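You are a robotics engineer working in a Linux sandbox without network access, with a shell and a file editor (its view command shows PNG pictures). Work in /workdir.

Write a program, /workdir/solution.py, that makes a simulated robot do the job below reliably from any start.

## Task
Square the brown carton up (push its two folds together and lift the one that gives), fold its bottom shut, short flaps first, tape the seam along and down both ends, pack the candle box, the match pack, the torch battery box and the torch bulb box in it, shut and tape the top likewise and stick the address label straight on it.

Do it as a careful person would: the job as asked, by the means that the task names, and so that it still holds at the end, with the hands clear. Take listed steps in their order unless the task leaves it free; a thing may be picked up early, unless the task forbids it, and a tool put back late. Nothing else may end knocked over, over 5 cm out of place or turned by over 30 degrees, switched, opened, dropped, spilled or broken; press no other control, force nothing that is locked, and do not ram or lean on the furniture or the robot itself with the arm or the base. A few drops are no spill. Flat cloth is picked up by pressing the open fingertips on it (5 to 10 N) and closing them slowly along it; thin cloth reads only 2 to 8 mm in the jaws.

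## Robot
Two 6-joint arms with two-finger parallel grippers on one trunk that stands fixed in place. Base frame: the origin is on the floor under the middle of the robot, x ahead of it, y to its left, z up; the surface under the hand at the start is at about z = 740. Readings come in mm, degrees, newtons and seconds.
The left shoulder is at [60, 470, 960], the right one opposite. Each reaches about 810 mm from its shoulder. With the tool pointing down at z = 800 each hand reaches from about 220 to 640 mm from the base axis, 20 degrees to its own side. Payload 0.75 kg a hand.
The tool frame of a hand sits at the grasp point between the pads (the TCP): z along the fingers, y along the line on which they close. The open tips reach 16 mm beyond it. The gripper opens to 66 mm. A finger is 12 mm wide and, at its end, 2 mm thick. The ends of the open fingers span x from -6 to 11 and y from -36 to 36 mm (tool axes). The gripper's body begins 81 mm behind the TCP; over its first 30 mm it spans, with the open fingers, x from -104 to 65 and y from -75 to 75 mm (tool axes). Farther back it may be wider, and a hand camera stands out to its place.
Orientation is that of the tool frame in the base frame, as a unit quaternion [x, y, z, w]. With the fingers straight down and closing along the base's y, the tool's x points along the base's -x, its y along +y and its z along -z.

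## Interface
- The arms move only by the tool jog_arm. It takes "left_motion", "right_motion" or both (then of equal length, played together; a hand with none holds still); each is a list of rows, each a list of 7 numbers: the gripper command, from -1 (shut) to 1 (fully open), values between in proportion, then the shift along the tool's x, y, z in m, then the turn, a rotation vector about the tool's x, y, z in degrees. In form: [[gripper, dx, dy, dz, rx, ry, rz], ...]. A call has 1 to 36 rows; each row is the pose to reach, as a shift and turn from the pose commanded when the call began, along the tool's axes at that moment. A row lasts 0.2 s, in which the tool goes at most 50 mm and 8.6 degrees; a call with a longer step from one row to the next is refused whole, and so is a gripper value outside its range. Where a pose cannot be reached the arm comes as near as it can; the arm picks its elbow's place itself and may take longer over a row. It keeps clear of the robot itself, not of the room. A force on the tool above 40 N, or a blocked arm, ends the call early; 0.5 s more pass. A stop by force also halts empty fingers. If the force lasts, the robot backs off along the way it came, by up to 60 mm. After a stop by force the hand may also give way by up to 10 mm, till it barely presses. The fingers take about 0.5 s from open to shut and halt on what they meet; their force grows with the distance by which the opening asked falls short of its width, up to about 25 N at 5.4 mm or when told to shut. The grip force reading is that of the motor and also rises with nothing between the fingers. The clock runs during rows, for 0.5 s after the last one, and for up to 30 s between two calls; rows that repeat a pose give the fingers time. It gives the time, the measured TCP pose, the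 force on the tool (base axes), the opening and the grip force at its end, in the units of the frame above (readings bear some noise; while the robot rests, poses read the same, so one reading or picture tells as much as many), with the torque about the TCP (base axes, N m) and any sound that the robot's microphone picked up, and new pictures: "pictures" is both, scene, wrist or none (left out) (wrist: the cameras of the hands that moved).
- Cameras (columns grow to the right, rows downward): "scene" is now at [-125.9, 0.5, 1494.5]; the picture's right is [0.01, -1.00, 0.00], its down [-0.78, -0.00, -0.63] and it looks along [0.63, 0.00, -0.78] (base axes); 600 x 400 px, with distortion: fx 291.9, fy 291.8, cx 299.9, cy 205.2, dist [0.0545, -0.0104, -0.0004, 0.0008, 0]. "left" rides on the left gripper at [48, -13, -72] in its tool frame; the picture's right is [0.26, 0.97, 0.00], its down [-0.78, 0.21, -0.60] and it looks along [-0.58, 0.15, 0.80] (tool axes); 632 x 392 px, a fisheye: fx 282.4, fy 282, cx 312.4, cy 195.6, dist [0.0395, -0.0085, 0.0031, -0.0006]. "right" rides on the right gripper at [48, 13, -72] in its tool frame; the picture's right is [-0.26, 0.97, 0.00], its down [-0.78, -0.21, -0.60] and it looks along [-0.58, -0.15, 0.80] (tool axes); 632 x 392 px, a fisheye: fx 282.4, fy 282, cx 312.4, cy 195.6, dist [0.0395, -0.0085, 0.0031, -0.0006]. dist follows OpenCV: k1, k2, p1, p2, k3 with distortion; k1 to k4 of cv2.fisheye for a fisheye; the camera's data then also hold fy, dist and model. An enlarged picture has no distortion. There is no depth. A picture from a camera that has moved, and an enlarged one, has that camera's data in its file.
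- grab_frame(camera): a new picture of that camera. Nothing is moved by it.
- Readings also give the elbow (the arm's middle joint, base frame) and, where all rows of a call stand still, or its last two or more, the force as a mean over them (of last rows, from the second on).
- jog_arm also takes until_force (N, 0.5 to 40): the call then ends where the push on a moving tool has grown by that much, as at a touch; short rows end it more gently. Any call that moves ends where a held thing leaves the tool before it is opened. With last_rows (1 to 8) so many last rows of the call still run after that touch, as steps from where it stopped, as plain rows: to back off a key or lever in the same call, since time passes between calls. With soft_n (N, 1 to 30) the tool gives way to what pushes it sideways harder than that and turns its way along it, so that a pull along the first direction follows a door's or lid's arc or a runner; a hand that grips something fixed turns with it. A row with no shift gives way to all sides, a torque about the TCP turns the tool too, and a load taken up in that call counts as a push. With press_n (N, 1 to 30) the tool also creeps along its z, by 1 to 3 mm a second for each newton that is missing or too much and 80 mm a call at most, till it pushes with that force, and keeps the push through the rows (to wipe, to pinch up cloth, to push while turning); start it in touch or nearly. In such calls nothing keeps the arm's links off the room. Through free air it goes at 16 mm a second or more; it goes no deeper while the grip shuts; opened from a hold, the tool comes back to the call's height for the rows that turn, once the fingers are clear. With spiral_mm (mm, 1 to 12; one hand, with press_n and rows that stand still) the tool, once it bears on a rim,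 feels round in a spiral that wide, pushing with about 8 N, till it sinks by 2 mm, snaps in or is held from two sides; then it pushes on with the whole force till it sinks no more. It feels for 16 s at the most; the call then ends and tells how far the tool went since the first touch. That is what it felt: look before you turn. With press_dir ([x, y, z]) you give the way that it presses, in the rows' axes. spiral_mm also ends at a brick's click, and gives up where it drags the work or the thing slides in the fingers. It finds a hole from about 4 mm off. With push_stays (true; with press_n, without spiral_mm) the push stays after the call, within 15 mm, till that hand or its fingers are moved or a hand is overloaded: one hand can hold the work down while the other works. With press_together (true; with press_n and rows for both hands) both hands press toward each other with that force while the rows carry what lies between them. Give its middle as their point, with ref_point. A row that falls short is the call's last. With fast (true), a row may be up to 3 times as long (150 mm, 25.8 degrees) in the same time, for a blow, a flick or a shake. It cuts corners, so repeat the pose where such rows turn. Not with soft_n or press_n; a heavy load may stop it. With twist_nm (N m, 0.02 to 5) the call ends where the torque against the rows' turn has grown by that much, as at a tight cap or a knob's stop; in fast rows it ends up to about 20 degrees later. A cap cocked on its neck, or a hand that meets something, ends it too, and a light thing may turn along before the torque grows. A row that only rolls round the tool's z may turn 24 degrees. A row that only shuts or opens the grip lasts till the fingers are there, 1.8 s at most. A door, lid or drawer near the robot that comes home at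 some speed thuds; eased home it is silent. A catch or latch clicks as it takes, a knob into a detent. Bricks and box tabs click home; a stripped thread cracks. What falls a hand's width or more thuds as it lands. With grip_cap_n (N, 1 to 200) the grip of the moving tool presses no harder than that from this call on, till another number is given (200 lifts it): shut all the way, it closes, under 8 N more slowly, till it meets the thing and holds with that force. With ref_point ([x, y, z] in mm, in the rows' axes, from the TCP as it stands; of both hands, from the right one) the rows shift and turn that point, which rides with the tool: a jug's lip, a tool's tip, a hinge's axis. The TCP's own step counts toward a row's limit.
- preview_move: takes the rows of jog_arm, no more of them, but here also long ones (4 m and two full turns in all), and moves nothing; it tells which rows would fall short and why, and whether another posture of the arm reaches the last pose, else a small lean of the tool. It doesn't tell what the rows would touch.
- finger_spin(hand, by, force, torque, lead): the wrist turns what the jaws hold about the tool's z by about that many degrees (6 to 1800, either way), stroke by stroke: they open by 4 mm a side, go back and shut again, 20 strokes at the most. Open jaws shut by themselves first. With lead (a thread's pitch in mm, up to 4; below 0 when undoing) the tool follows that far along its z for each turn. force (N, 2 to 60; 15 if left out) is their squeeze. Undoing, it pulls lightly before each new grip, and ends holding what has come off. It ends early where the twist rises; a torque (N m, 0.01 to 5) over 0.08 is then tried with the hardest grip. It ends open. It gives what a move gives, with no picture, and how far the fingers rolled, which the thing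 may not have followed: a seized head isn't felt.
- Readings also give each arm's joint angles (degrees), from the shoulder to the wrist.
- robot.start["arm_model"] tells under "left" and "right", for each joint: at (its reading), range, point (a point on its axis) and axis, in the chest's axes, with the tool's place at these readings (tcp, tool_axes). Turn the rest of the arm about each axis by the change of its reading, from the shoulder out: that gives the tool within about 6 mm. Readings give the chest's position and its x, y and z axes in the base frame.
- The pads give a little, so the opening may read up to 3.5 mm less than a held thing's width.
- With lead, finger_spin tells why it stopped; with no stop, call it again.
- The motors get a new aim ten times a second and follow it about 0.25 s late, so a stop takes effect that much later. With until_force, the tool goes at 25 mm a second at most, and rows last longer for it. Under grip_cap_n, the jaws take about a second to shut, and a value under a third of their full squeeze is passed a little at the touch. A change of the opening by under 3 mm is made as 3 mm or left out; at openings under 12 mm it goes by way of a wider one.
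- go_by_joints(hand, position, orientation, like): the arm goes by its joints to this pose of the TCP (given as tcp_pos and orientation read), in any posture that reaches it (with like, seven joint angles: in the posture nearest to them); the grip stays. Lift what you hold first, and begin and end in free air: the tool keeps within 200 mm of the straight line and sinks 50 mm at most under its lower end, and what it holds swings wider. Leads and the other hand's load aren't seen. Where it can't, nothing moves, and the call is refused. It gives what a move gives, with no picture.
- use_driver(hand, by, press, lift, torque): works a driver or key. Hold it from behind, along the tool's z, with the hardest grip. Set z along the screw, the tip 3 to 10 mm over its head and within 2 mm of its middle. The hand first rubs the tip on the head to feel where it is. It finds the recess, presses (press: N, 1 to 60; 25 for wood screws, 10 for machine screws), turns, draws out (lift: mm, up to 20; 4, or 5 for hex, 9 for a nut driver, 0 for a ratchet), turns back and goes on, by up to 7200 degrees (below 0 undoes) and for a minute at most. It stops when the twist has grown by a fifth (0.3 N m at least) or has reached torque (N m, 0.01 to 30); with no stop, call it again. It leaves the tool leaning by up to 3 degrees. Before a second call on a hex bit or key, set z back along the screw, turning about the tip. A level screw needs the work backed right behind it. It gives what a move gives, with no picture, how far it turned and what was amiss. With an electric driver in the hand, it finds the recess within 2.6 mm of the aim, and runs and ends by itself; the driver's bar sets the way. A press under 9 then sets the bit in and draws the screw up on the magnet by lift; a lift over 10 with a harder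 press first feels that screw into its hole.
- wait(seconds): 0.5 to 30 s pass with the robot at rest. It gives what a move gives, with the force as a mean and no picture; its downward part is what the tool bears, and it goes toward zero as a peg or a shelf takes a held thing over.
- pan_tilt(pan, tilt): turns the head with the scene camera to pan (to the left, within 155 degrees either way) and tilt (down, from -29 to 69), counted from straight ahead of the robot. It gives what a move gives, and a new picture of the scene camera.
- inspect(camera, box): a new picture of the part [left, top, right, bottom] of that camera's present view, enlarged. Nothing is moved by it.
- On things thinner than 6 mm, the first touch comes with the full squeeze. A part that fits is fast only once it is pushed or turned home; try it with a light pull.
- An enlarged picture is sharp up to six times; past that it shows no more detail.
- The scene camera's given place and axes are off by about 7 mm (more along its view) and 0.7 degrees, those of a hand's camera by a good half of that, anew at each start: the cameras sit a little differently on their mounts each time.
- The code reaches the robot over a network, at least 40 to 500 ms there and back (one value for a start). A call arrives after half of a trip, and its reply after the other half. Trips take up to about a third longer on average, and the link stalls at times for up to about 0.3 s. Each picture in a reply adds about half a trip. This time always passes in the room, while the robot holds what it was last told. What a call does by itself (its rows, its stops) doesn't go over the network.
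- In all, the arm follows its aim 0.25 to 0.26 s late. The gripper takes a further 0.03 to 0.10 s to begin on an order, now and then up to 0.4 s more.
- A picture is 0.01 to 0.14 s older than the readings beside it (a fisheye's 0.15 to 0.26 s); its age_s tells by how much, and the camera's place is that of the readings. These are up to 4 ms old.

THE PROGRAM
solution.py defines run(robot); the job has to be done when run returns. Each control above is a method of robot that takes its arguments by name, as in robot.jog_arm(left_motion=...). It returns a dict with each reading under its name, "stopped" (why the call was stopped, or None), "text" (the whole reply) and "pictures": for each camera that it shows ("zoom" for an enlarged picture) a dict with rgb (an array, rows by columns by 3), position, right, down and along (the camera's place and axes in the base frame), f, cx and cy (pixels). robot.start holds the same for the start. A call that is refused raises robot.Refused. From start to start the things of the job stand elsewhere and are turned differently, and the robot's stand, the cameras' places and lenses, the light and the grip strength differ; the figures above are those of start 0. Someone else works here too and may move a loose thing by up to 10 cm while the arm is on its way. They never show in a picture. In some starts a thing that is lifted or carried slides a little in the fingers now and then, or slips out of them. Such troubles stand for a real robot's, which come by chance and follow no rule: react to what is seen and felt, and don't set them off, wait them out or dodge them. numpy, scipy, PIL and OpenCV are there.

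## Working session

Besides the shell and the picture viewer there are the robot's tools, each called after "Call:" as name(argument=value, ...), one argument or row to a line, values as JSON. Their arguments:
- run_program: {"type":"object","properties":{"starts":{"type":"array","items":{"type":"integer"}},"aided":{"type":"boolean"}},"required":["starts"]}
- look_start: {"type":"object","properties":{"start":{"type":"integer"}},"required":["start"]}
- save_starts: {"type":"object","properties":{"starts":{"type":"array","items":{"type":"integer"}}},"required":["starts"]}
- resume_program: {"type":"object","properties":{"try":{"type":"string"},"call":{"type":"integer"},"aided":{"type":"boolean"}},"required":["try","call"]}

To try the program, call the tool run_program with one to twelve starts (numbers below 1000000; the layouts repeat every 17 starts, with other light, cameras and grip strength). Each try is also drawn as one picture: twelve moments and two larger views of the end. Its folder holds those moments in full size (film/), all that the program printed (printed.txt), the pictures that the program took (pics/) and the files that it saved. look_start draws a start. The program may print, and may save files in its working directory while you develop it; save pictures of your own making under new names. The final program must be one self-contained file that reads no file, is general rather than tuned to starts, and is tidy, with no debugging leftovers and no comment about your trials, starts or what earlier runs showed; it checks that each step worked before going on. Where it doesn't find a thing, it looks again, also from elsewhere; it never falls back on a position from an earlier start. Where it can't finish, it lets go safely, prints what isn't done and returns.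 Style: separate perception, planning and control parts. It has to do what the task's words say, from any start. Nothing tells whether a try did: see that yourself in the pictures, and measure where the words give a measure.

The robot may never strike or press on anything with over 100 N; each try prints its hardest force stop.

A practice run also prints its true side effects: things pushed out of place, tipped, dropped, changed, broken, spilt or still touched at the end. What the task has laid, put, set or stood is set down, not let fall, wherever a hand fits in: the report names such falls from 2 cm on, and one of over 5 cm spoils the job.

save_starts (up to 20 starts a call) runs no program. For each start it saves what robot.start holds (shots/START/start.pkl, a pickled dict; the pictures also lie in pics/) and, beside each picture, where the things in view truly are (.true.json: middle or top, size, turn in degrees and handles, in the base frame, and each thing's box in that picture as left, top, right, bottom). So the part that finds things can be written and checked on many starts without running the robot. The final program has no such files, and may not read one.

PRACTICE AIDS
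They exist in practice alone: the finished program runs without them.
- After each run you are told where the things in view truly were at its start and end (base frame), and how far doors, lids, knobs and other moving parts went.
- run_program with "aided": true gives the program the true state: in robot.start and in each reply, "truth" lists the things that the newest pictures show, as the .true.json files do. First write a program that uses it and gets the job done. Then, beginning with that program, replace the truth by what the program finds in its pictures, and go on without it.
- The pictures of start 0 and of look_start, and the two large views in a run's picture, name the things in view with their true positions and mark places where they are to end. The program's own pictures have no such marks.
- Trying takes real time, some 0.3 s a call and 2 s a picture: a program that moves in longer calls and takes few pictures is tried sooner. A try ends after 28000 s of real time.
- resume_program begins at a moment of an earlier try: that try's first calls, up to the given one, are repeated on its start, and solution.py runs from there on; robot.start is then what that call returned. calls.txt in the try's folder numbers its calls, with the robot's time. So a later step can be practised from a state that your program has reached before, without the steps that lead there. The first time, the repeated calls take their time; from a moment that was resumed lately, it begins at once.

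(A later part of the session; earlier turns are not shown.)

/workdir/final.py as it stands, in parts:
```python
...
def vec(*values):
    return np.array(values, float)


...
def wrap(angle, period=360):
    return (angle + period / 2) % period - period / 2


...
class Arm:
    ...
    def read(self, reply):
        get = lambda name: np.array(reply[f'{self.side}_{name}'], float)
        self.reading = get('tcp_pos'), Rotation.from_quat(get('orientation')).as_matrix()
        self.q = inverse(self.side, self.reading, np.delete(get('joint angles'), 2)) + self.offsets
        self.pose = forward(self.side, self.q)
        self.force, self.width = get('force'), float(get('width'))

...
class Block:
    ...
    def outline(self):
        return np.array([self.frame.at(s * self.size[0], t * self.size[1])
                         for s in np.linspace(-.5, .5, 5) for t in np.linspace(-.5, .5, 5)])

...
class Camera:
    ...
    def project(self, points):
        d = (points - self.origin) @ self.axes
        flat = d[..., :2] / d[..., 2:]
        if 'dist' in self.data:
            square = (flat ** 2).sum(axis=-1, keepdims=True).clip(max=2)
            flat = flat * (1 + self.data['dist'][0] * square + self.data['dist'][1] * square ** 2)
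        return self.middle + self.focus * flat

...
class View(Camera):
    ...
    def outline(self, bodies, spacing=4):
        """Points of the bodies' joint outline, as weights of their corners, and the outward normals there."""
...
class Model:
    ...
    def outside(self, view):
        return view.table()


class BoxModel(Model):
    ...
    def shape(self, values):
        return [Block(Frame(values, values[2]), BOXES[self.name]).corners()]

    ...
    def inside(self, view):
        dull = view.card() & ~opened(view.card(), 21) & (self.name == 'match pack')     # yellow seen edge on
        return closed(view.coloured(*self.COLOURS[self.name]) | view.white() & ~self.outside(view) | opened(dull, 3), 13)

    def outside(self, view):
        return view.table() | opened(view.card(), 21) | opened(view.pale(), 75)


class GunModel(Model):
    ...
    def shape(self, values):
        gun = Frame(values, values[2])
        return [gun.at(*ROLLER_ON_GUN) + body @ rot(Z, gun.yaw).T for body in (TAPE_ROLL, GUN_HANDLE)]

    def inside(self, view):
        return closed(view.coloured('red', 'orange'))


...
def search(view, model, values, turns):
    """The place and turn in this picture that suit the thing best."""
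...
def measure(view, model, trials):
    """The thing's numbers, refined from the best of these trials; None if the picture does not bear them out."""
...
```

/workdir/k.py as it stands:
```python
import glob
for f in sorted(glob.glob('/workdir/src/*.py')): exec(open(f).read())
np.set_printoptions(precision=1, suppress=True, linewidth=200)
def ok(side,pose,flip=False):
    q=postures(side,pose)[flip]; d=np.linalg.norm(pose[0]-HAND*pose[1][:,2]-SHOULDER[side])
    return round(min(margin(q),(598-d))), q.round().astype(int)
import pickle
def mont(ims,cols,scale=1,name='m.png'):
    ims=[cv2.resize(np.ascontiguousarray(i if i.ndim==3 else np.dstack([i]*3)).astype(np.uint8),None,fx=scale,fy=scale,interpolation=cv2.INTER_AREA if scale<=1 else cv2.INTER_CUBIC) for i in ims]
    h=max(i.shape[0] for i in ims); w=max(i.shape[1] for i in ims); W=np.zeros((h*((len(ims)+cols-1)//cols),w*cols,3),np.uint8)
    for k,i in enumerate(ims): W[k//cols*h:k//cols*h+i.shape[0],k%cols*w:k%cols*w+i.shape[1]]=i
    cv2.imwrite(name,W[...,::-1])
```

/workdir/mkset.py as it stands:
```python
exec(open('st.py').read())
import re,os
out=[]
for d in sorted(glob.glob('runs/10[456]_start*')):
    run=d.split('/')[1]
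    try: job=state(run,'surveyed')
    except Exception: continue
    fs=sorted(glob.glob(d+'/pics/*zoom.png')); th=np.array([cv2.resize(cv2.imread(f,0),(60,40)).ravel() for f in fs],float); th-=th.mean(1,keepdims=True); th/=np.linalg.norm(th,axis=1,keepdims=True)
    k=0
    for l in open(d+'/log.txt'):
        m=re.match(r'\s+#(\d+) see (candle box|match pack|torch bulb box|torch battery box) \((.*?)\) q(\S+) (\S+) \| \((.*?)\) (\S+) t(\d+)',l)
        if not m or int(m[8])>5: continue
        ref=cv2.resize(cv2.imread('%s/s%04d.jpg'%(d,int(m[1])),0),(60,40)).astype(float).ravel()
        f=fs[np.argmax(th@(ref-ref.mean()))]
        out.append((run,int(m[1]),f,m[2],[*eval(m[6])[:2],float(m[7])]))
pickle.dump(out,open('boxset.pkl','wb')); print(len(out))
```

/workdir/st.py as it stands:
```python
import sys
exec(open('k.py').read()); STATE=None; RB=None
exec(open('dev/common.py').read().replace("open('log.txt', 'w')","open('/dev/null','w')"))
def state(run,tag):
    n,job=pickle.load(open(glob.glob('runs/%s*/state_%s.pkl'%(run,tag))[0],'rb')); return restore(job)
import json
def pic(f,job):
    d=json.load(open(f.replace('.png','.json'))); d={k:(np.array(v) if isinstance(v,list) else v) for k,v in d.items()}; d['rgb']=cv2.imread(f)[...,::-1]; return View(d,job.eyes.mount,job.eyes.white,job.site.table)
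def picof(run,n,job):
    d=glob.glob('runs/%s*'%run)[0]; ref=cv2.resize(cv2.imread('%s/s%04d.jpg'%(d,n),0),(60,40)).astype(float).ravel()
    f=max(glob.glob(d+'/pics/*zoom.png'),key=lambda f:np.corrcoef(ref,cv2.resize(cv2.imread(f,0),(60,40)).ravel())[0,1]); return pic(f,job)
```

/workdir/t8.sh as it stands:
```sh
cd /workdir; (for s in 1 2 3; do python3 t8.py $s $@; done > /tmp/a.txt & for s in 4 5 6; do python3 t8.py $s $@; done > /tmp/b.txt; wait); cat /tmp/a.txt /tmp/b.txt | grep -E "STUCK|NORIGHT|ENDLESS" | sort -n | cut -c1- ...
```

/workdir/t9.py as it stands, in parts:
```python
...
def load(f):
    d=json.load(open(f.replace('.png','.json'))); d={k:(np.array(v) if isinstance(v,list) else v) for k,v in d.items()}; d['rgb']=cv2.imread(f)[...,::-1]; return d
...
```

View /workdir/m.png

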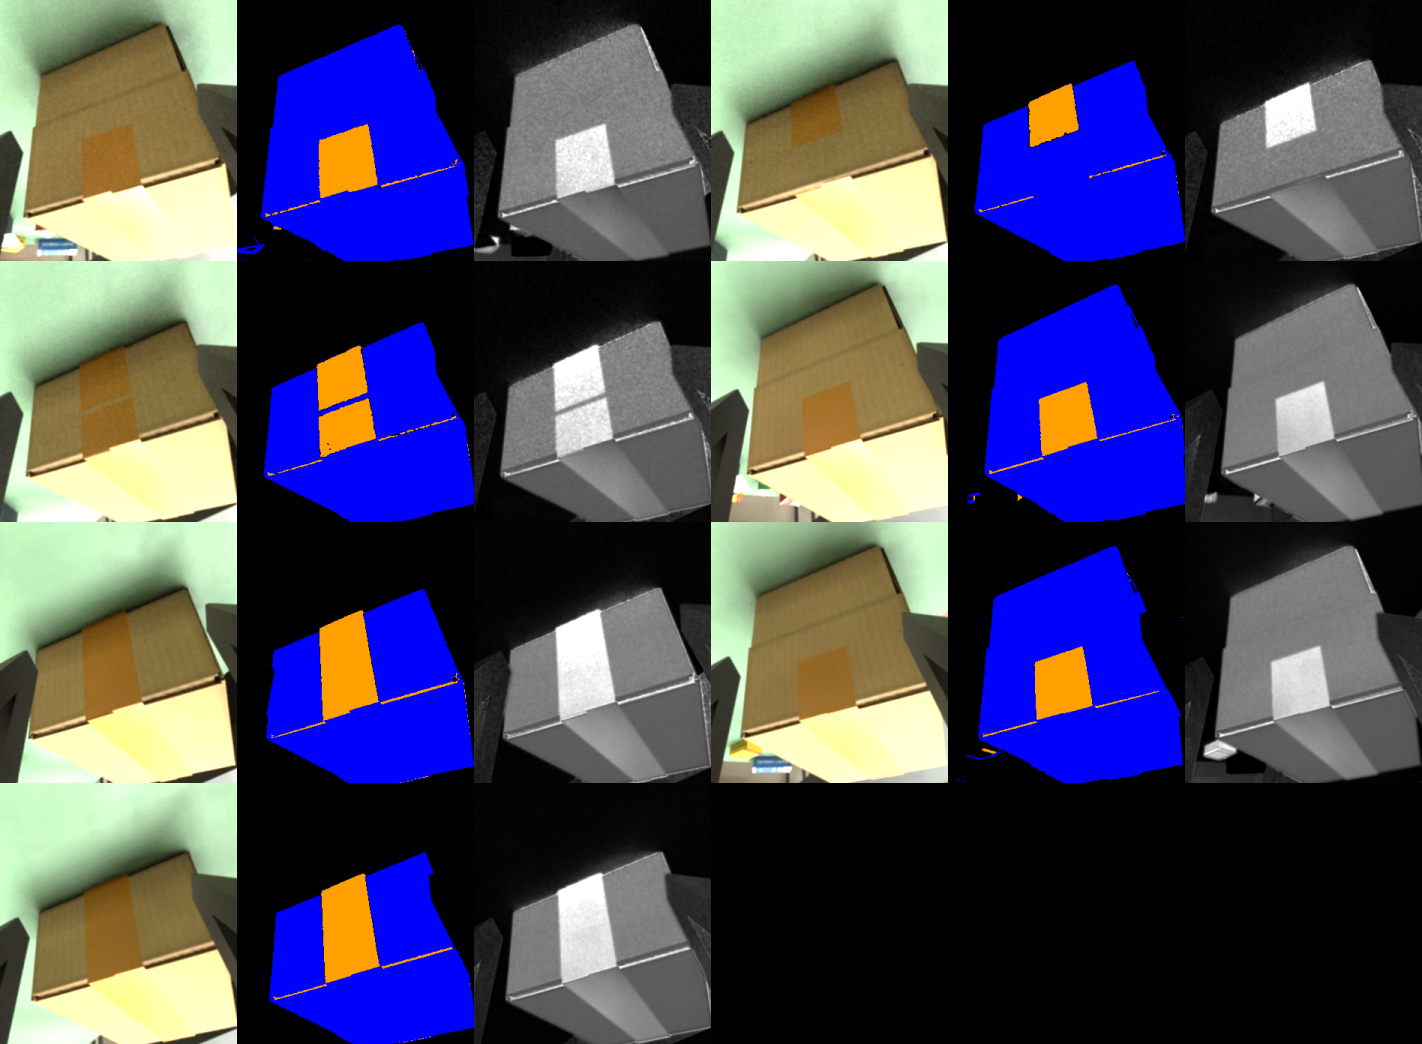

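```bash
cd /workdir && for d in runs/105_start{17,24,25,27,29} runs/104_start32; do echo ${d##*/}; python3 - $d <<'E'
import re,sys
o=[]
for l in open(sys.argv[1]+'/log.txt'):
    m=re.match(r'\s+roll (\S+) (\S+) (\S+) -> (\S+) (\S+) y (\S+) \((.*)\) w (\S+)',l)
    if m:
        s,z,sl,S,Zz=map(float,m.groups()[:5]); F=eval(m[7]); f=-(F[0]*-.73+F[1]*.68)
        if sl==40 and z<-12 or sl<=-40: o.append('%d:%+.0f(%d)'%(Zz,S-s,f))
    if 'gaps None' in l: print('  ',' '.join(o)); o=[]
E
done; grep -n "left the tool\|SOUND" runs/09[5-9]*/log.txt runs/10[0-6]*/log.txt | cut -c1-200 | head -40
```

```text
105_start17
   -53:+5(-4) -51:+6(9) -37:+6(7) -21:+8(7) -7:+8(7) -11:-3(3) -13:-3(-1) -30:-4(0) -43:-4(-16) -60:-5(-15) -60:-7(-13) -58:-8(-12) -55:-6(-13)
   -57:+4(-4) -53:+4(6) -38:+5(7) -24:+5(9) -11:+6(6) -21:-1(4) -23:-1(0) -38:-1(0) -52:-2(-16) -62:-3(-14) -70:-4(-13) -66:-8(-13) -63:-1(-13)
105_start24
   -53:+4(-5) -49:+4(9) -36:+5(8) -22:+5(8) -9:+6(8) -6:-2(6) -9:-2(-4) -26:-2(-2) -41:-2(-15) -55:-4(-16) -55:-5(-12) -55:-6(-14) -54:-5(-13)
   -59:+4(-4) -57:+4(6) -41:+4(5) -27:+4(6) -13:+4(5) -11:-1(3) -14:-2(2) -29:-2(2) -46:-2(-15) -60:-2(-14) -62:-3(-13) -60:-4(-13) -58:-3(-12)
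105_start25
   -57:+2(-3) -51:+1(5) -40:+2(7) -27:+2(11) -12:+3(9) -3:-2(4) -7:-2(1) -23:-2(-7) -39:-2(-15) -55:-2(-14) -55:-3(-12) -54:-5(-13) -53:-5(-13)
   -58:+2(-5) -55:+2(6) -40:+3(6) -25:+3(7) -12:+3(8) -9:-1(4) -11:-1(0) -28:-1(1) -42:-1(-14) -60:-2(-13) -60:-2(-11) -58:-4(-12) -57:-3(-11)
105_start27
   -56:+3(-5) -52:+3(6) -38:+3(7) -25:+4(9) -11:+4(7) -18:-2(4) -20:-2(-1) -35:-2(-7) -52:-2(-15) -67:-2(-16) -68:-4(-13) -67:-5(-13) -62:-1(-14)
   -58:+2(-4) -56:+2(7) -41:+2(5) -27:+3(7) -14:+2(6) -19:-1(4) -21:-1(3) -37:-1(2) -53:-1(-15) -69:-2(-15) -69:-3(-13) -68:-4(-12) -65:-1(-13)
   -59:+3(-4) -56:+3(6) -42:+3(5) -28:+3(5) -15:+3(6) -58:+2(-3) -54:+2(9) -41:+3(4) -29:+4(7) -14:+4(5) -59:+1(-3) -58:+1(4) -44:+1(6) -30:+1(6) -16:+1(6) -15:-1(-11) -16:-1(3) -31:-1(1) -48:-2(-18) -54:-2(-18) -63:-3(-14) -63:-5(-13) -59:-5(-13)
105_start29
   -55:+4(-6) -51:+5(6) -37:+5(6) -23:+6(7) -10:+6(6) -4:-3(6) -7:-3(3) -21:-3(-3) -36:-4(-18) -51:-5(-17) -51:-7(-15) -50:-9(-14) -48:-9(-13)
   -58:+4(-5) -55:+4(6) -42:+4(4) -28:+4(4) -12:+4(10) -6:-1(6) -8:-1(-1) -26:-1(3) -40:-1(-15) -56:-2(-15) -56:-3(-13) -55:-4(-13) -53:-5(-11)
104_start32
   -55:+4(-4) -50:+5(3) -37:+6(6) -25:+6(7) -10:+7(7) -13:-1(4) -14:-1(-4) -29:-2(-7) -44:-2(-16) -59:-3(-15) -60:-4(-14) -59:-5(-13) -55:-4(-13)
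   -56:+3(-4) -51:+4(13) -39:+4(8) -26:+5(5) -12:+5(5) -7:-2(4) -10:-2(1) -27:-2(-1) -42:-3(-13) -58:-4(-13) -60:-5(-12) -57:-6(-12) -56:-5(-13)
runs/095_start7/log.txt:21:  !#512 stopped in row 5 (right hand): the held thing left the tool; the commanded pose is now the measured one []
runs/095_start7/log.txt:59:  !#627 stopped in row 3 (right hand): the held thing left the tool; the commanded pose is now the measured one []
runs/097_start7/log.txt:50:  !#608 stopped in row 2 (right hand): the held thing left the tool; the commanded pose is now the measured one []
runs/097_start7/log.txt:51:  !#609 stopped in row 2 (right hand): the held thing left the tool; the commanded pose is now the measured one []
runs/097_start7/log.txt:66:  !#643 stopped in row 2 (right hand): the held thing left the tool; the commanded pose is now the measured one []
runs/099_start10/log.txt:60:  !#186 stopped in row 2 (right hand): the held thing left the tool; the commanded pose is now the measured one []
runs/099_start10/log.txt:61:  !#187 stopped in row 2 (right hand): the held thing left the tool; the commanded pose is now the measured one []
runs/099_start10/log.txt:76:  !#220 stopped in row 2 (right hand): the held thing left the tool; the commanded pose is now the measured one []
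runs/099_start11/log.txt:94:  !#304 stopped in row 2 (right hand): the held thing left the tool; the commanded pose is now the measured one []
runs/099_start11/log.txt:95:  !#305 stopped in row 2 (right hand): the held thing left the tool; the commanded pose is now the measured one []
runs/099_start11/log.txt:110:  !#336 stopped in row 2 (right hand): the held thing left the tool; the commanded pose is now the measured one []
runs/099_start11/log.txt:111:  !#337 stopped in row 2 (right hand): the held thing left the tool; the commanded pose is now the measured one []
runs/099_start2/log.txt:62:  !#188 stopped in row 2 (right hand): the held thing left the tool; the commanded pose is now the measured one []
runs/099_start2/log.txt:63:  !#189 stopped in row 2 (right hand): the held thing left the tool; the commanded pose is now the measured one []
runs/099_start2/log.txt:78:  !#222 stopped in row 2 (right hand): the held thing left the tool; the commanded pose is now the measured one []
runs/099_start2/log.txt:79:  !#223 stopped in row 2 (right hand): the held thing left the tool; the commanded pose is now the measured one []
runs/100_start10/log.txt:61:  !#180 stopped in row 2 (right hand): the held thing left the tool; the commanded pose is now the measured one []
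runs/100_start10/log.txt:62:  !#181 stopped in row 2 (right hand): the held thing left the tool; the commanded pose is now the measured one []
runs/100_start10/log.txt:71:  !#198 stopped in row 3 (right hand): the held thing left the tool; the commanded pose is now the measured one []
runs/100_start10/log.txt:73:FAIL Failed('a move was cut short: stopped in row 3 (right hand): the held thing left the tool; the commanded pose is now the measured one') < go:330 < track:358 < push_fla
runs/100_start11/log.txt:63:  !#194 stopped in row 2 (right hand): the held thing left the tool; the commanded pose is now the measured one []
runs/100_start11/log.txt:64:  !#195 stopped in row 2 (right hand): the held thing left the tool; the commanded pose is now the measured one []
runs/100_start11/log.txt:80:  !#230 stopped in row 2 (right hand): the held thing left the tool; the commanded pose is now the measured one []
runs/100_start11/log.txt:81:  !#231 stopped in row 2 (right hand): the held thing left the tool; the commanded pose is now the measured one []
runs/100_start2/log.txt:57:  !#174 stopped in row 2 (right hand): the held thing left the tool; the commanded pose is now the measured one []
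runs/100_start2/log.txt:58:  !#175 stopped in row 2 (right hand): the held thing left the tool; the commanded pose is now the measured one []
runs/100_start2/log.txt:74:  !#211 stopped in row 2 (right hand): the held thing left the tool; the commanded pose is now the measured one []
runs/100_start2/log.txt:233:  !#606 stopped in row 2 (right hand): the held thing left the tool; the commanded pose is now the measured one []
runs/100_start7/log.txt:69:  !#196 stopped in row 2 (right hand): the held thing left the tool; the commanded pose is now the measured one []
runs/100_start7/log.txt:70:  !#197 stopped in row 2 (right hand): the held thing left the tool; the commanded pose is now the measured one []
runs/100_start7/log.txt:86:  !#232 stopped in row 3 (right hand): the held thing left the tool; the commanded pose is now the measured one []
runs/100_start7/log.txt:87:  !#233 stopped in row 3 (right hand): the held thing left the tool; the commanded pose is now the measured one []
runs/101_start0/log.txt:78:  !#220 stopped in row 3 (right hand): the held thing left the tool; the commanded pose is now the measured one []
runs/101_start0/log.txt:79:  !#222 stopped in row 2 (right hand): the held thing left the tool; the commanded pose is now the measured one []
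runs/101_start0/log.txt:90:  !#243 stopped in row 11 (right hand): the held thing left the tool; the commanded pose is now the measured one []
runs/101_start11/log.txt:70:  !#208 stopped in row 2 (right hand): the held thing left the tool; the commanded pose is now the measured one []
runs/101_start11/log.txt:87:  !#244 stopped in row 2 (right hand): the held thing left the tool; the commanded pose is now the measured one []
runs/101_start11/log.txt:88:  !#245 stopped in row 2 (right hand): the held thing left the tool; the commanded pose is now the measured one []
runs/101_start4/log.txt:72:  !#212 stopped in row 3 (right hand): the held thing left the tool; the commanded pose is now the measured one []
runs/101_start4/log.txt:73:  !#214 stopped in row 2 (right hand): the held thing left the tool; the commanded pose is now the measured one []
```

```bash
cd /workdir && grep -n "SOUND" runs/09[5-9]*/log.txt runs/10[0-6]*/log.txt | cut -c1-140 | head; grep -n "gun\|!#" runs/104_start33/log.txt | grep -v "see carton\|\[\|roll\|^  *(" | tail -22 | cut -c1-200; tail -5 runs/104_start33/calls.txt; for d in runs/10[45]*; do echo -n "${d##*/}:$(grep -c 'took ' $d/log.txt)/$(grep -c ' set ' $d/log.txt) "; done
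```

```text
391:   #971 see tape gun (416,-229,-56) q0.12 0.00 | None
392:   #976 see tape gun (721,-789,86) q0.20 0.03 | None
393:OOPS #977 the tape gun was not found < find:1062 < see:1263 < grip_gun:2100 < take_gun:2120
395:   #981 see tape gun (503,-573,-23) q0.00 0.72 | (711,-785,767) 108.0 t176
396:   #983 see tape gun (420,-225,-54) q0.10 0.00 | (711,-785,767) 108.0 t176
397:   #987 see tape gun (711,-786,75) q0.28 0.02 | None
398:   #991 see tape gun (417,-228,305) q0.13 0.00 | None
399:   #996 see tape gun (715,-789,78) q0.25 0.02 | None
400:OOPS #997 the tape gun was not found < find:1062 < see:1263 < grip_gun:2100 < take_gun:2120
402:   #1001 see tape gun (503,-573,-23) q0.00 0.73 | (711,-785,767) 108.0 t176
403:   #1003 see tape gun (419,-227,-55) q0.11 0.00 | (711,-785,767) 108.0 t176
404:   #1007 see tape gun (708,-782,72) q0.26 0.01 | None
405:   #1011 see tape gun (417,-227,-55) q0.13 0.00 | None
406:   #1016 see tape gun (720,-788,86) q0.30 0.02 | None
407:OOPS #1017 the tape gun was not found < find:1062 < see:1263 < grip_gun:2100 < take_gun:2120
409:   #1019 see tape gun (503,-573,-23) q0.00 0.99 | None
410:   #1021 see tape gun (419,-227,-55) q0.10 0.00 | None
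411:   #1024 see tape gun (709,-786,72) q0.30 0.01 | None
412:   #1028 see tape gun (417,-227,305) q0.14 0.00 | None
413:   #1033 see tape gun (720,-788,86) q0.24 0.02 | None
414:OOPS #1034 the tape gun was not found < find:1062 < see:1263 < lay_gun:2165 < shut_and_tape:2221
417:FAIL Failed('the tape gun was not found') < find:1062 < see:1263 < lay_gun:2165 < shut_and_tape:2221 < attempt:2352
1032 1561.6 s inspect
1033 1561.9 s inspect
1034 1563.7 s pan_tilt
1035 1563.8 s inspect
1036 1563.9 s inspect
104_start17:10/10 104_start18:2/2 104_start19:2/2 104_start20:10/10 104_start21:3/3 104_start23:3/3 104_start25:0/0 104_start26:0/0 104_start30:5/5 104_start31:0/0 104_start32:10/9 104_start33:10/10 105_start17:10/10 105_start18:3/3 105_start19:3/2 105_start22:0/0 105_start23:3/3 105_start24:12/11 105_start25:10/10 105_start26:12/11 105_start27:9/9 105_start29:8/8 105_start30:5/5 105_start31:0/0 
```

```bash
cd /workdir && grep -n "gun" runs/104_start33/log.txt | grep -v "see carton\|\[\|roll" | head -14 | cut -c1-160; sed -n 372,386p runs/104_start33/log.txt | cut -c1-220; for d in 104_start32 105_start19 105_start24 105_start26; do echo $d; grep -A5 "took " runs/$d/log.txt | grep -B1 -A4 "left the tool" | cut -c1-170; done
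```

```text
2:   #41 see tape gun (498,-571,-20) q0.75 0.02 | (494,-574,769) -19.0 t0
4:gun (498,-571,740) -20.168355463824923
122:   #322 see tape gun (498,-572,-21) q0.53 0.03 | (494,-574,769) -19.0 t0
124:#326 gun r p(457,-575,767) e(2,0,1) F(-5,1,4) w21.9
125:#329 gun r p(544,-361,1144) e(-3,-1,1) F(-10,1,-9) w21.8
129:   #334 see tape gun (-185,-7,52) q0.80 0.10 | (582,-391,1008) 121.0 t99
173:   #422 see tape gun (503,-573,-23) q0.60 0.03 | (499,-576,769) -21.0 t0
300:   #761 see tape gun (503,-573,-23) q0.50 0.03 | (499,-576,769) -21.0 t0
302:#767 gun r p(465,-576,768) e(5,0,2) F(-2,1,5) w21.8
303:#770 gun r p(535,-364,1148) e(-2,-2,4) F(-10,0,-8) w21.8
307:   #775 see tape gun (-188,-2,45) q0.86 0.10 | (569,-392,928) 131.0 t93
351:   #862 see tape gun (503,-573,-23) q0.00 0.69 | (744,-755,767) 115.0 t176
352:   #864 see tape gun (420,-225,-55) q0.12 0.00 | (742,-755,767) 115.0 t174
353:   #868 see tape gun (747,-758,89) q0.13 0.07 | None
   #920 [oops] bbf=90; btf=90; bw=90; carton (405,-134,792) y-43 t90; ftf=90; ltf=93; rtf=94; rw=90
   #923 see tape gun (503,-573,-23) q0.00 0.71 | (723,-774,767) 111.0 t176
   #925 see tape gun (420,-226,-55) q0.11 0.00 | (721,-775,767) 111.0 t175
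   #929 see tape gun (721,-778,80) q0.28 0.02 | None
   #933 see tape gun (417,-228,305) q0.13 0.00 | None
   #938 see tape gun (719,-780,78) q0.36 0.02 | None
OOPS #939 the tape gun was not found < find:1062 < see:1263 < grip_gun:2100 < take_gun:2120
   #940 [oops] bbf=90; btf=90; bw=90; carton (405,-134,792) y-43 t90; ftf=90; ltf=93; rtf=94; rw=90
   #941 see tape gun (503,-573,-23) q0.00 0.99 | None
   #943 see tape gun (420,-225,-54) q0.09 0.00 | None
   #946 see tape gun (717,-776,79) q0.36 0.02 | None
   #950 see tape gun (417,-227,305) q0.13 0.00 | None
   #955 see tape gun (715,-784,78) q0.43 0.02 | None
OOPS #956 the tape gun was not found < find:1062 < see:1263 < lay_gun:2165 < shut_and_tape:2221
   #957 [oops] bbf=90; btf=90; bw=90; carton (405,-134,792) y-43 t90; ftf=90; ltf=93; rtf=94; rw=90
104_start32
#516 took candle box l p(396,186,767) e(0,-1,-1) F(0,1,4) w49.6
  !#517 stopped in row 5 (left hand): the held thing left the tool; the commanded pose is now the measured one []
   #521 see candle box (395,187,-22) q0.97 0.00 | (395,186,758) 158.0 t0
   #523 see candle box (395,187,-22) q1.00 0.00 | (395,186,758) 158.0 t0
#527 took candle box l p(396,186,769) e(0,-1,1) F(-1,2,3) w49.6
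#534 set l p(273,87,770) e(1,0,1) F(0,-2,4) w49.6
105_start19
#65 took candle box l p(325,35,768) e(-1,-1,0) F(1,-2,5) w49.7
  !#66 stopped in row 11 (left hand): the held thing left the tool; the commanded pose is now the measured one []
   #71 see candle box (338,460,93) q0.00 0.00 | (327,86,758) -104.0 t0
   #73 see candle box (323,87,77) q0.96 0.00 | (327,86,758) -104.0 t0
   #75 see candle box (323,87,77) q0.94 0.00 | (327,86,758) -104.0 t0
#79 took candle box l p(324,88,767) e(0,1,-1) F(-4,6,4) w49.7
105_start24
105_start26
```

```bash
cd /workdir && sed -n 336,351p runs/104_start33/log.txt | cut -c1-200; grep -h "see tape gun (-" runs/10[45]*/log.txt | cut -c1-60 | awk '{printf "%s %s; ", $5,$6}'; echo; grep -h "see tape gun ([0-9]" runs/105*/log.txt | grep " t0" | awk '{printf "%s ", $6}'
```

```text
   #824 [] bbf=90; btf=90; carton (405,-134,792) y-43 t90; fbf=90; ftf=90; lbf=89; ltf=93; lw=90; gun (287,-135,998) y-48 t90; rtf=94
   roll 128 -13 -70 -> 126.2 -11.9 y -2.5 (-1,-8,-2) w 21.9
   roll 128 -17 -70 -> 126.0 -13.9 y -1.8 (-1,-8,-1) w 21.9
   roll 128 -33 -70 -> 126.0 -29.5 y -0.2 (-3,-1,0) w 21.9
   roll 128 -49 -67 -> 124.9 -45.4 y -1.1 (-7,15,-10) w 22.1
   roll 128 -65 -63 -> 123.8 -61.1 y 0.2 (-7,12,-9) w 22.1
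   roll 128 -65 -56 -> 122.5 -60.9 y 0.7 (-5,14,-9) w 22.3
   roll 128 -65 -48 -> 120.8 -60.4 y 1.1 (-4,14,-8) w 22.3
   roll 128 -65 -40 -> 122.2 -57.3 y 3.7 (-5,14,-7) w 22.3
   #847 [] btf=90; carton (405,-134,792) y-43 t90; fbf=90; ftf=90; lbf=89; ltf=93; lw=90; gun (218,-69,924) y-42 t91; rtf=94; rw=90
   #853 see carton (352,-192,-44,1,88,88,90,90,0) q1.00 0.01 | btf=90; bw=90; carton (405,-134,792) y-43 t90; ftf=90; gun (538,-376,1098) y131 t91; rtf=94; rw=90
gaps None 0.0 1.0
gaps left 0.0 1.0
  !#857 stopped in row 3 (right hand): the held thing left the tool; the commanded pose is now the measured one []
#859 laid r p(466,-572,778) e(14,0,9) F(-6,0,4) w0.0
   #862 see tape gun (503,-573,-23) q0.00 0.69 | (744,-755,767) 115.0 t176
(-184,-7,52) q0.92; (-181,-6,52) q0.91; (-179,-5,42) q0.92; (-179,-5,42) q0.89; (-177,-3,43) q0.92; (-182,-6,45) q0.83; (-185,-9,50) q0.76; (-178,-8,45) q0.94; (-183,-4,45) q0.90; (-182,-3,47) q0.89; (-185,-7,52) q0.80; (-188,-2,45) q0.86; (-184,-7,52) q0.93; (-183,-7,53) q0.93; (-183,-5,54) q0.84; (-187,-5,51) q0.93; (-184,-1,42) q0.95; (-180,-2,42) q0.90; (-187,-1,44) q0.87; (-182,-8,51) q0.94; (-178,-3,46) q0.85; (-187,-3,43) q0.94; (-180,-3,43) q0.95; (-181,-3,44) q0.90; (-179,-3,42) q0.93; (-182,-5,52) q0.86; (-178,-3,43) q0.87; (-181,-1,41) q0.95; 
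q0.68 q0.73 q0.73 q0.69 q0.70 q0.76 q0.73 q0.63 q0.77 q0.76 q0.63 q0.86 q0.82 q0.84 q0.75 q0.84 q0.69 q0.57 q0.69 q0.77 q0.57 q0.63 q0.67 q0.70 q0.73 q0.73 q0.76 q0.72 q0.67 q0.73 q0.69 q0.71 q0.66 q0.66 q0.65 q0.81 q0.81 q0.85 q0.75 q0.84 q0.78 q0.76 q0.76 
```

```bash
cd /workdir && for d in runs/104_start{33,32,17,20} runs/105_start{17,24,25,27,29}; do echo -n "${d##*/}: "; grep -B1 "^gaps None" $d/log.txt | grep -o "gun ([^;]*" | tr '\n' ' '; echo -n " | first: "; grep -A3 "gun r p(.*,11[0-9][0-9])" $d/log.txt | grep "see carton" | grep -o "gun ([^;]*" | tr '\n' ' '; echo; done; sed -i 's/(candle box|match pack|torch bulb box|torch battery box)/(candle box|match pack|torch bulb box|torch battery box|tape gun)/' mkset.py; python3 mkset.py; cat > t27.py <<'E'
exec(open('st.py').read())
S=pickle.load(open('boxset.pkl','rb')); jobs={}; rng=np.random.default_rng(0); res=[]; ims=[]
for run,n,f,name,t in S:
    if name!='tape gun': continue
    job=jobs.get(run) or state(run,'surveyed'); jobs[run]=job
    v=pic(f,job); m=GunModel(); Q=[]
    seen=lambda view,model,values,o,s: Q.append((values,o,s))
    e=vec(*t)+rng.normal(0,3,3)
    measure(v,m,[e,*search(v,m,e,(0,-8,8))[:1]]); val,o,s=Q[0]
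    d=val-t; d[2]=wrap(d[2]); res.append((*d,o,s))
    im=np.uint8(np.clip(v.rgb*118,0,255)); k=np.zeros_like(im); k[m.outside(v)]=(0,0,200); k[m.inside(v)]=(255,255,255)
    w,nn=v.outline(m.shape(val))
    for p in w@v.project(np.vstack(m.shape(val))): cv2.circle(k,tuple(np.int32(p)),1,(255,0,0),-1)
    ims.append((o,im[40:360,130:470],k[40:360,130:470]))
r=np.array(res); print(len(r),r[:,:3].mean(0),r[:,:3].std(0),np.percentile(r[:,3],(0,5,50)).round(2).tolist(),np.percentile(r[:,4],(50,95,100)).round(2).tolist())
mont([i for x in sorted(ims,key=lambda x:x[0])[:4] for i in x[1:]],4,1)
E
python3 t27.py
```

```text
104_start33: gun (551,-373,1105) y132 t91 gun (538,-376,1098) y131 t91  | first: gun (551,-366,1098) y89 t102 gun (540,-370,1099) y111 t95 
104_start32: gun (544,-373,1099) y124 t93 gun (551,-368,1095) y133 t91  | first: gun (544,-378,1102) y117 t93 gun (551,-363,1102) y109 t95 
104_start17: gun (555,-378,1098) y136 t90  | first: gun (555,-377,1102) y93 t100 
104_start20: gun (554,-377,1103) y134 t91  | first: gun (556,-372,1104) y89 t101 
105_start17: gun (551,-368,1098) y137 t90 gun (543,-372,1097) y142 t89  | first: gun (555,-370,1101) y90 t100 gun (545,-364,1093) y96 t99 
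105_start24: gun (558,-372,1096) y138 t90 gun (548,-373,1095) y131 t91  | first: gun (559,-371,1097) y94 t99 gun (549,-375,1102) y128 t91 
105_start25: gun (560,-370,1096) y135 t91 gun (556,-365,1091) y137 t90  | first: gun (558,-363,1102) y138 t90 gun (559,-357,1102) y126 t92 
105_start27: gun (551,-378,1100) y131 t91 gun (540,-383,1102) y137 t90 gun (503,-356,1108) y126 t92  | first: gun (552,-373,1105) y117 t94 gun (539,-380,1093) y133 t90 gun (541,-381,1102) y130 t91 gun (501,-360,1102) y136 t90 
105_start29: gun (546,-374,1090) y139 t90 gun (542,-381,1090) y129 t91  | first: gun (549,-367,1103) y89 t102 gun (545,-385,1106) y125 t92 
402
80 [ 1.7  3.1 -0.8] [4.8 2.8 0.6] [0.51, 0.57, 0.74] [0.03, 0.04, 0.04]
```

View /workdir/m.png

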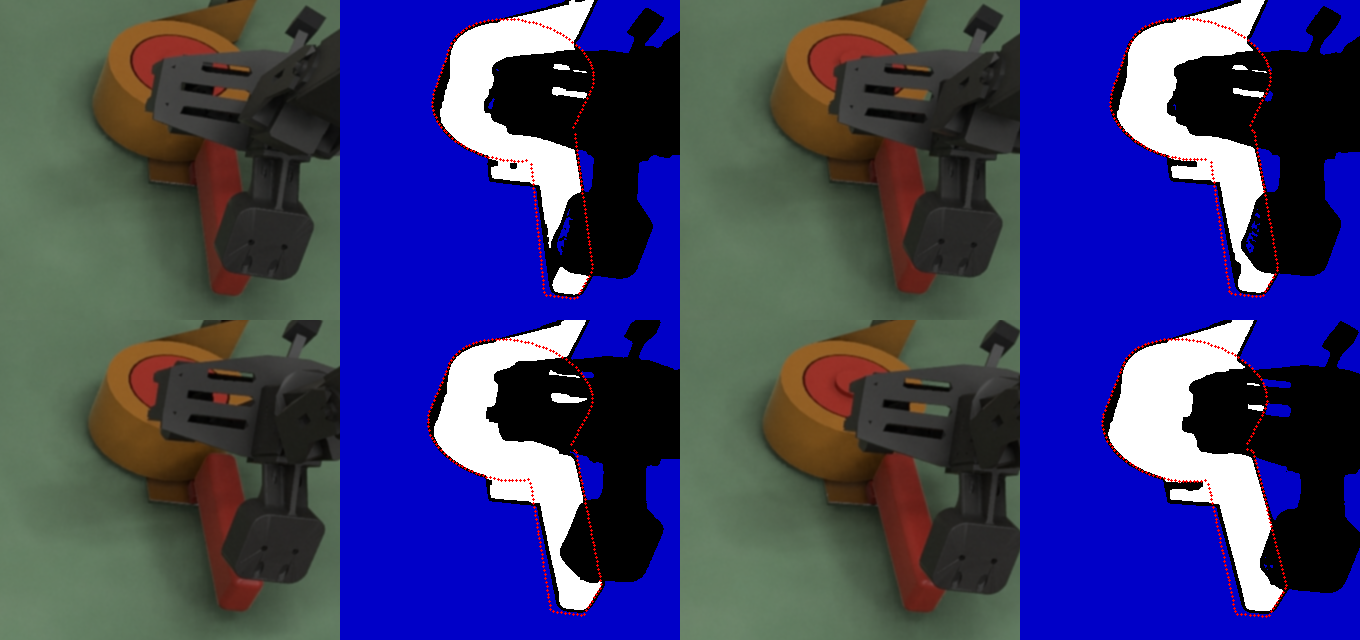

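```bash
cd /workdir && (M=1 timeout 280 ./t8.sh; cat /tmp/a.txt /tmp/b.txt | wc -l; M=2 timeout 280 ./t8.sh; cat /tmp/a.txt /tmp/b.txt | wc -l) | cut -c1-260
```

```text
11 e215 n4 MOVED batt[345. 276.] matc:l12/0/0>460,320 cand:r12/0/0>271,86 DRAG bulb r35[-41. -19.] DRAG bulb r22[-41. -19.] DRAG bulb r22[-41. -19.] DRAG bulb r22[-41. -19.] DRAG bulb r22[-41. -19.] DRAG bulb r22[-41. -1
14 e288 n4 MOVED bulb[ 732. -146.] matc:l12/0/0>340,300 cand:r12/0/0>320,65 cand:l12/0/0>480,300 STUCK [('bulb', array([ 732., -146.]), 76)] | STUCK [('bulb', array([ 732., -146.]), 76)] cand matc batt 3s
102
102
```

```bash
cd /workdir && cat > t8b.sh <<'E'
cd /workdir; (for s in $(seq $1 $2); do M=1 python3 t8.py $s | sed "s/^/s$s L/"; done > /tmp/a.txt & for s in $(seq $1 $2); do M=2 python3 t8.py $s | sed "s/^/s$s L/"; done > /tmp/b.txt; wait); wc -l /tmp/a.txt /tmp/b.txt; grep -hE "STUCK|NORIGHT|ENDLESS" /tmp/a.txt /tmp/b.txt | cut -c1-250
E
chmod +x t8b.sh; timeout 570 ./t8b.sh 7 22
```

```text
  272 /tmp/a.txt
  272 /tmp/b.txt
  544 total
s8 L8 e235 n4 MOVED cand[638.   4.] batt:l12/0/0>300,260 matc:l12/0/0>460,260 STUCK [('cand', array([638.,   4.]), 83)] | bulb STUCK [('cand', array([638.,   4.]), 83)] matc batt 2s
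s8 L14 e288 n4 MOVED bulb[713. -76.] matc:l12/0/0>340,300 cand:r12/0/0>320,65 cand:l12/0/0>480,300 STUCK [('bulb', array([713., -76.]), 76)] | STUCK [('bulb', array([713., -76.]), 76)] cand matc batt 3s
s9 L15 e206 n4 MOVED matc[574.  81.] bulb:l12/0/0>440,380 STUCK [('matc', array([574.,  81.]), 0)] | bulb cand STUCK [('matc', array([574.,  81.]), 0)] batt 2s
s13 L1 e244 n4 MOVED bulb[661.  40.] cand:l12/0/0>320,380 matc:l12/0/0>460,380 STUCK [('bulb', array([661.,  40.]), 169)] | STUCK [('bulb', array([661.,  40.]), 169)] cand matc batt 4s
s13 L6 e289 n4 MOVED bulb[651.  26.] matc:l12/0/0>360,340 cand:l12/0/0>500,340 STUCK [('bulb', array([651.,  26.]), 60)] | STUCK [('bulb', array([651.,  26.]), 60)] cand matc batt 2s
s13 L11 e215 n4 MOVED batt[342. 303.] matc:l12/0/0>460,320 cand:r12/0/0>271,86 DRAG bulb r35[-41. -19.] DRAG bulb r22[-41. -19.] DRAG bulb r22[-41. -19.] DRAG bulb r22[-41. -19.] DRAG bulb r22[-41. -19.] DRAG bulb r22[-41. -19.] DRAG bulb r22[-41. -1
s14 L6 e289 n4 MOVED bulb[628.   3.] matc:l12/0/0>360,340 cand:l12/0/0>500,340 STUCK [('bulb', array([628.,   3.]), 60)] | STUCK [('bulb', array([628.,   3.]), 60)] cand matc batt 3s
s16 L6 e289 n4 MOVED bulb[621.  18.] matc:l12/0/0>360,340 cand:l12/0/0>500,340 STUCK [('bulb', array([621.,  18.]), 60)] | STUCK [('bulb', array([621.,  18.]), 60)] cand matc batt 2s
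s18 L11 e215 n4 MOVED batt[358. 290.] matc:l12/0/0>480,320 cand:r12/0/0>271,86 DRAG bulb r22[-41. -19.] DRAG bulb r22[-41. -19.] DRAG bulb r22[-41. -19.] DRAG bulb r22[-41. -19.] DRAG bulb r22[-41. -19.] DRAG bulb r22[-41. -19.] DRAG bulb r22[-41. -1
s19 L6 e289 n4 MOVED bulb[663.  30.] matc:l12/0/0>360,340 cand:l12/0/0>500,340 STUCK [('bulb', array([663.,  30.]), 60)] | STUCK [('bulb', array([663.,  30.]), 60)] cand matc batt 2s
s20 L14 e288 n4 MOVED bulb[716. -78.] matc:l12/0/0>340,300 cand:r12/0/0>320,65 cand:l12/0/0>480,300 STUCK [('bulb', array([716., -78.]), 76)] | STUCK [('bulb', array([716., -78.]), 76)] cand matc batt 3s
s11 L10 e240 n4 cand:l12/0/0>320,380 | MOVED bulb[610.  36.] STUCK [('bulb', array([610.,  36.]), 94)] cand matc batt 2s
s13 L15 e206 n4 bulb:l12/0/0>420,380 | bulb cand MOVED matc[579. 105.] STUCK [('matc', array([579., 105.]), 0)] batt 1s
s15 L10 e240 n4 cand:l12/0/0>320,380 | MOVED bulb[611.  51.] STUCK [('bulb', array([611.,  51.]), 94)] cand matc batt 2s
s17 L12 e220 n4 batt:l12/0/0>260,380 | MOVED bulb[621.   5.] STUCK [('bulb', array([621.,   5.]), -10)] cand matc batt 1s
```

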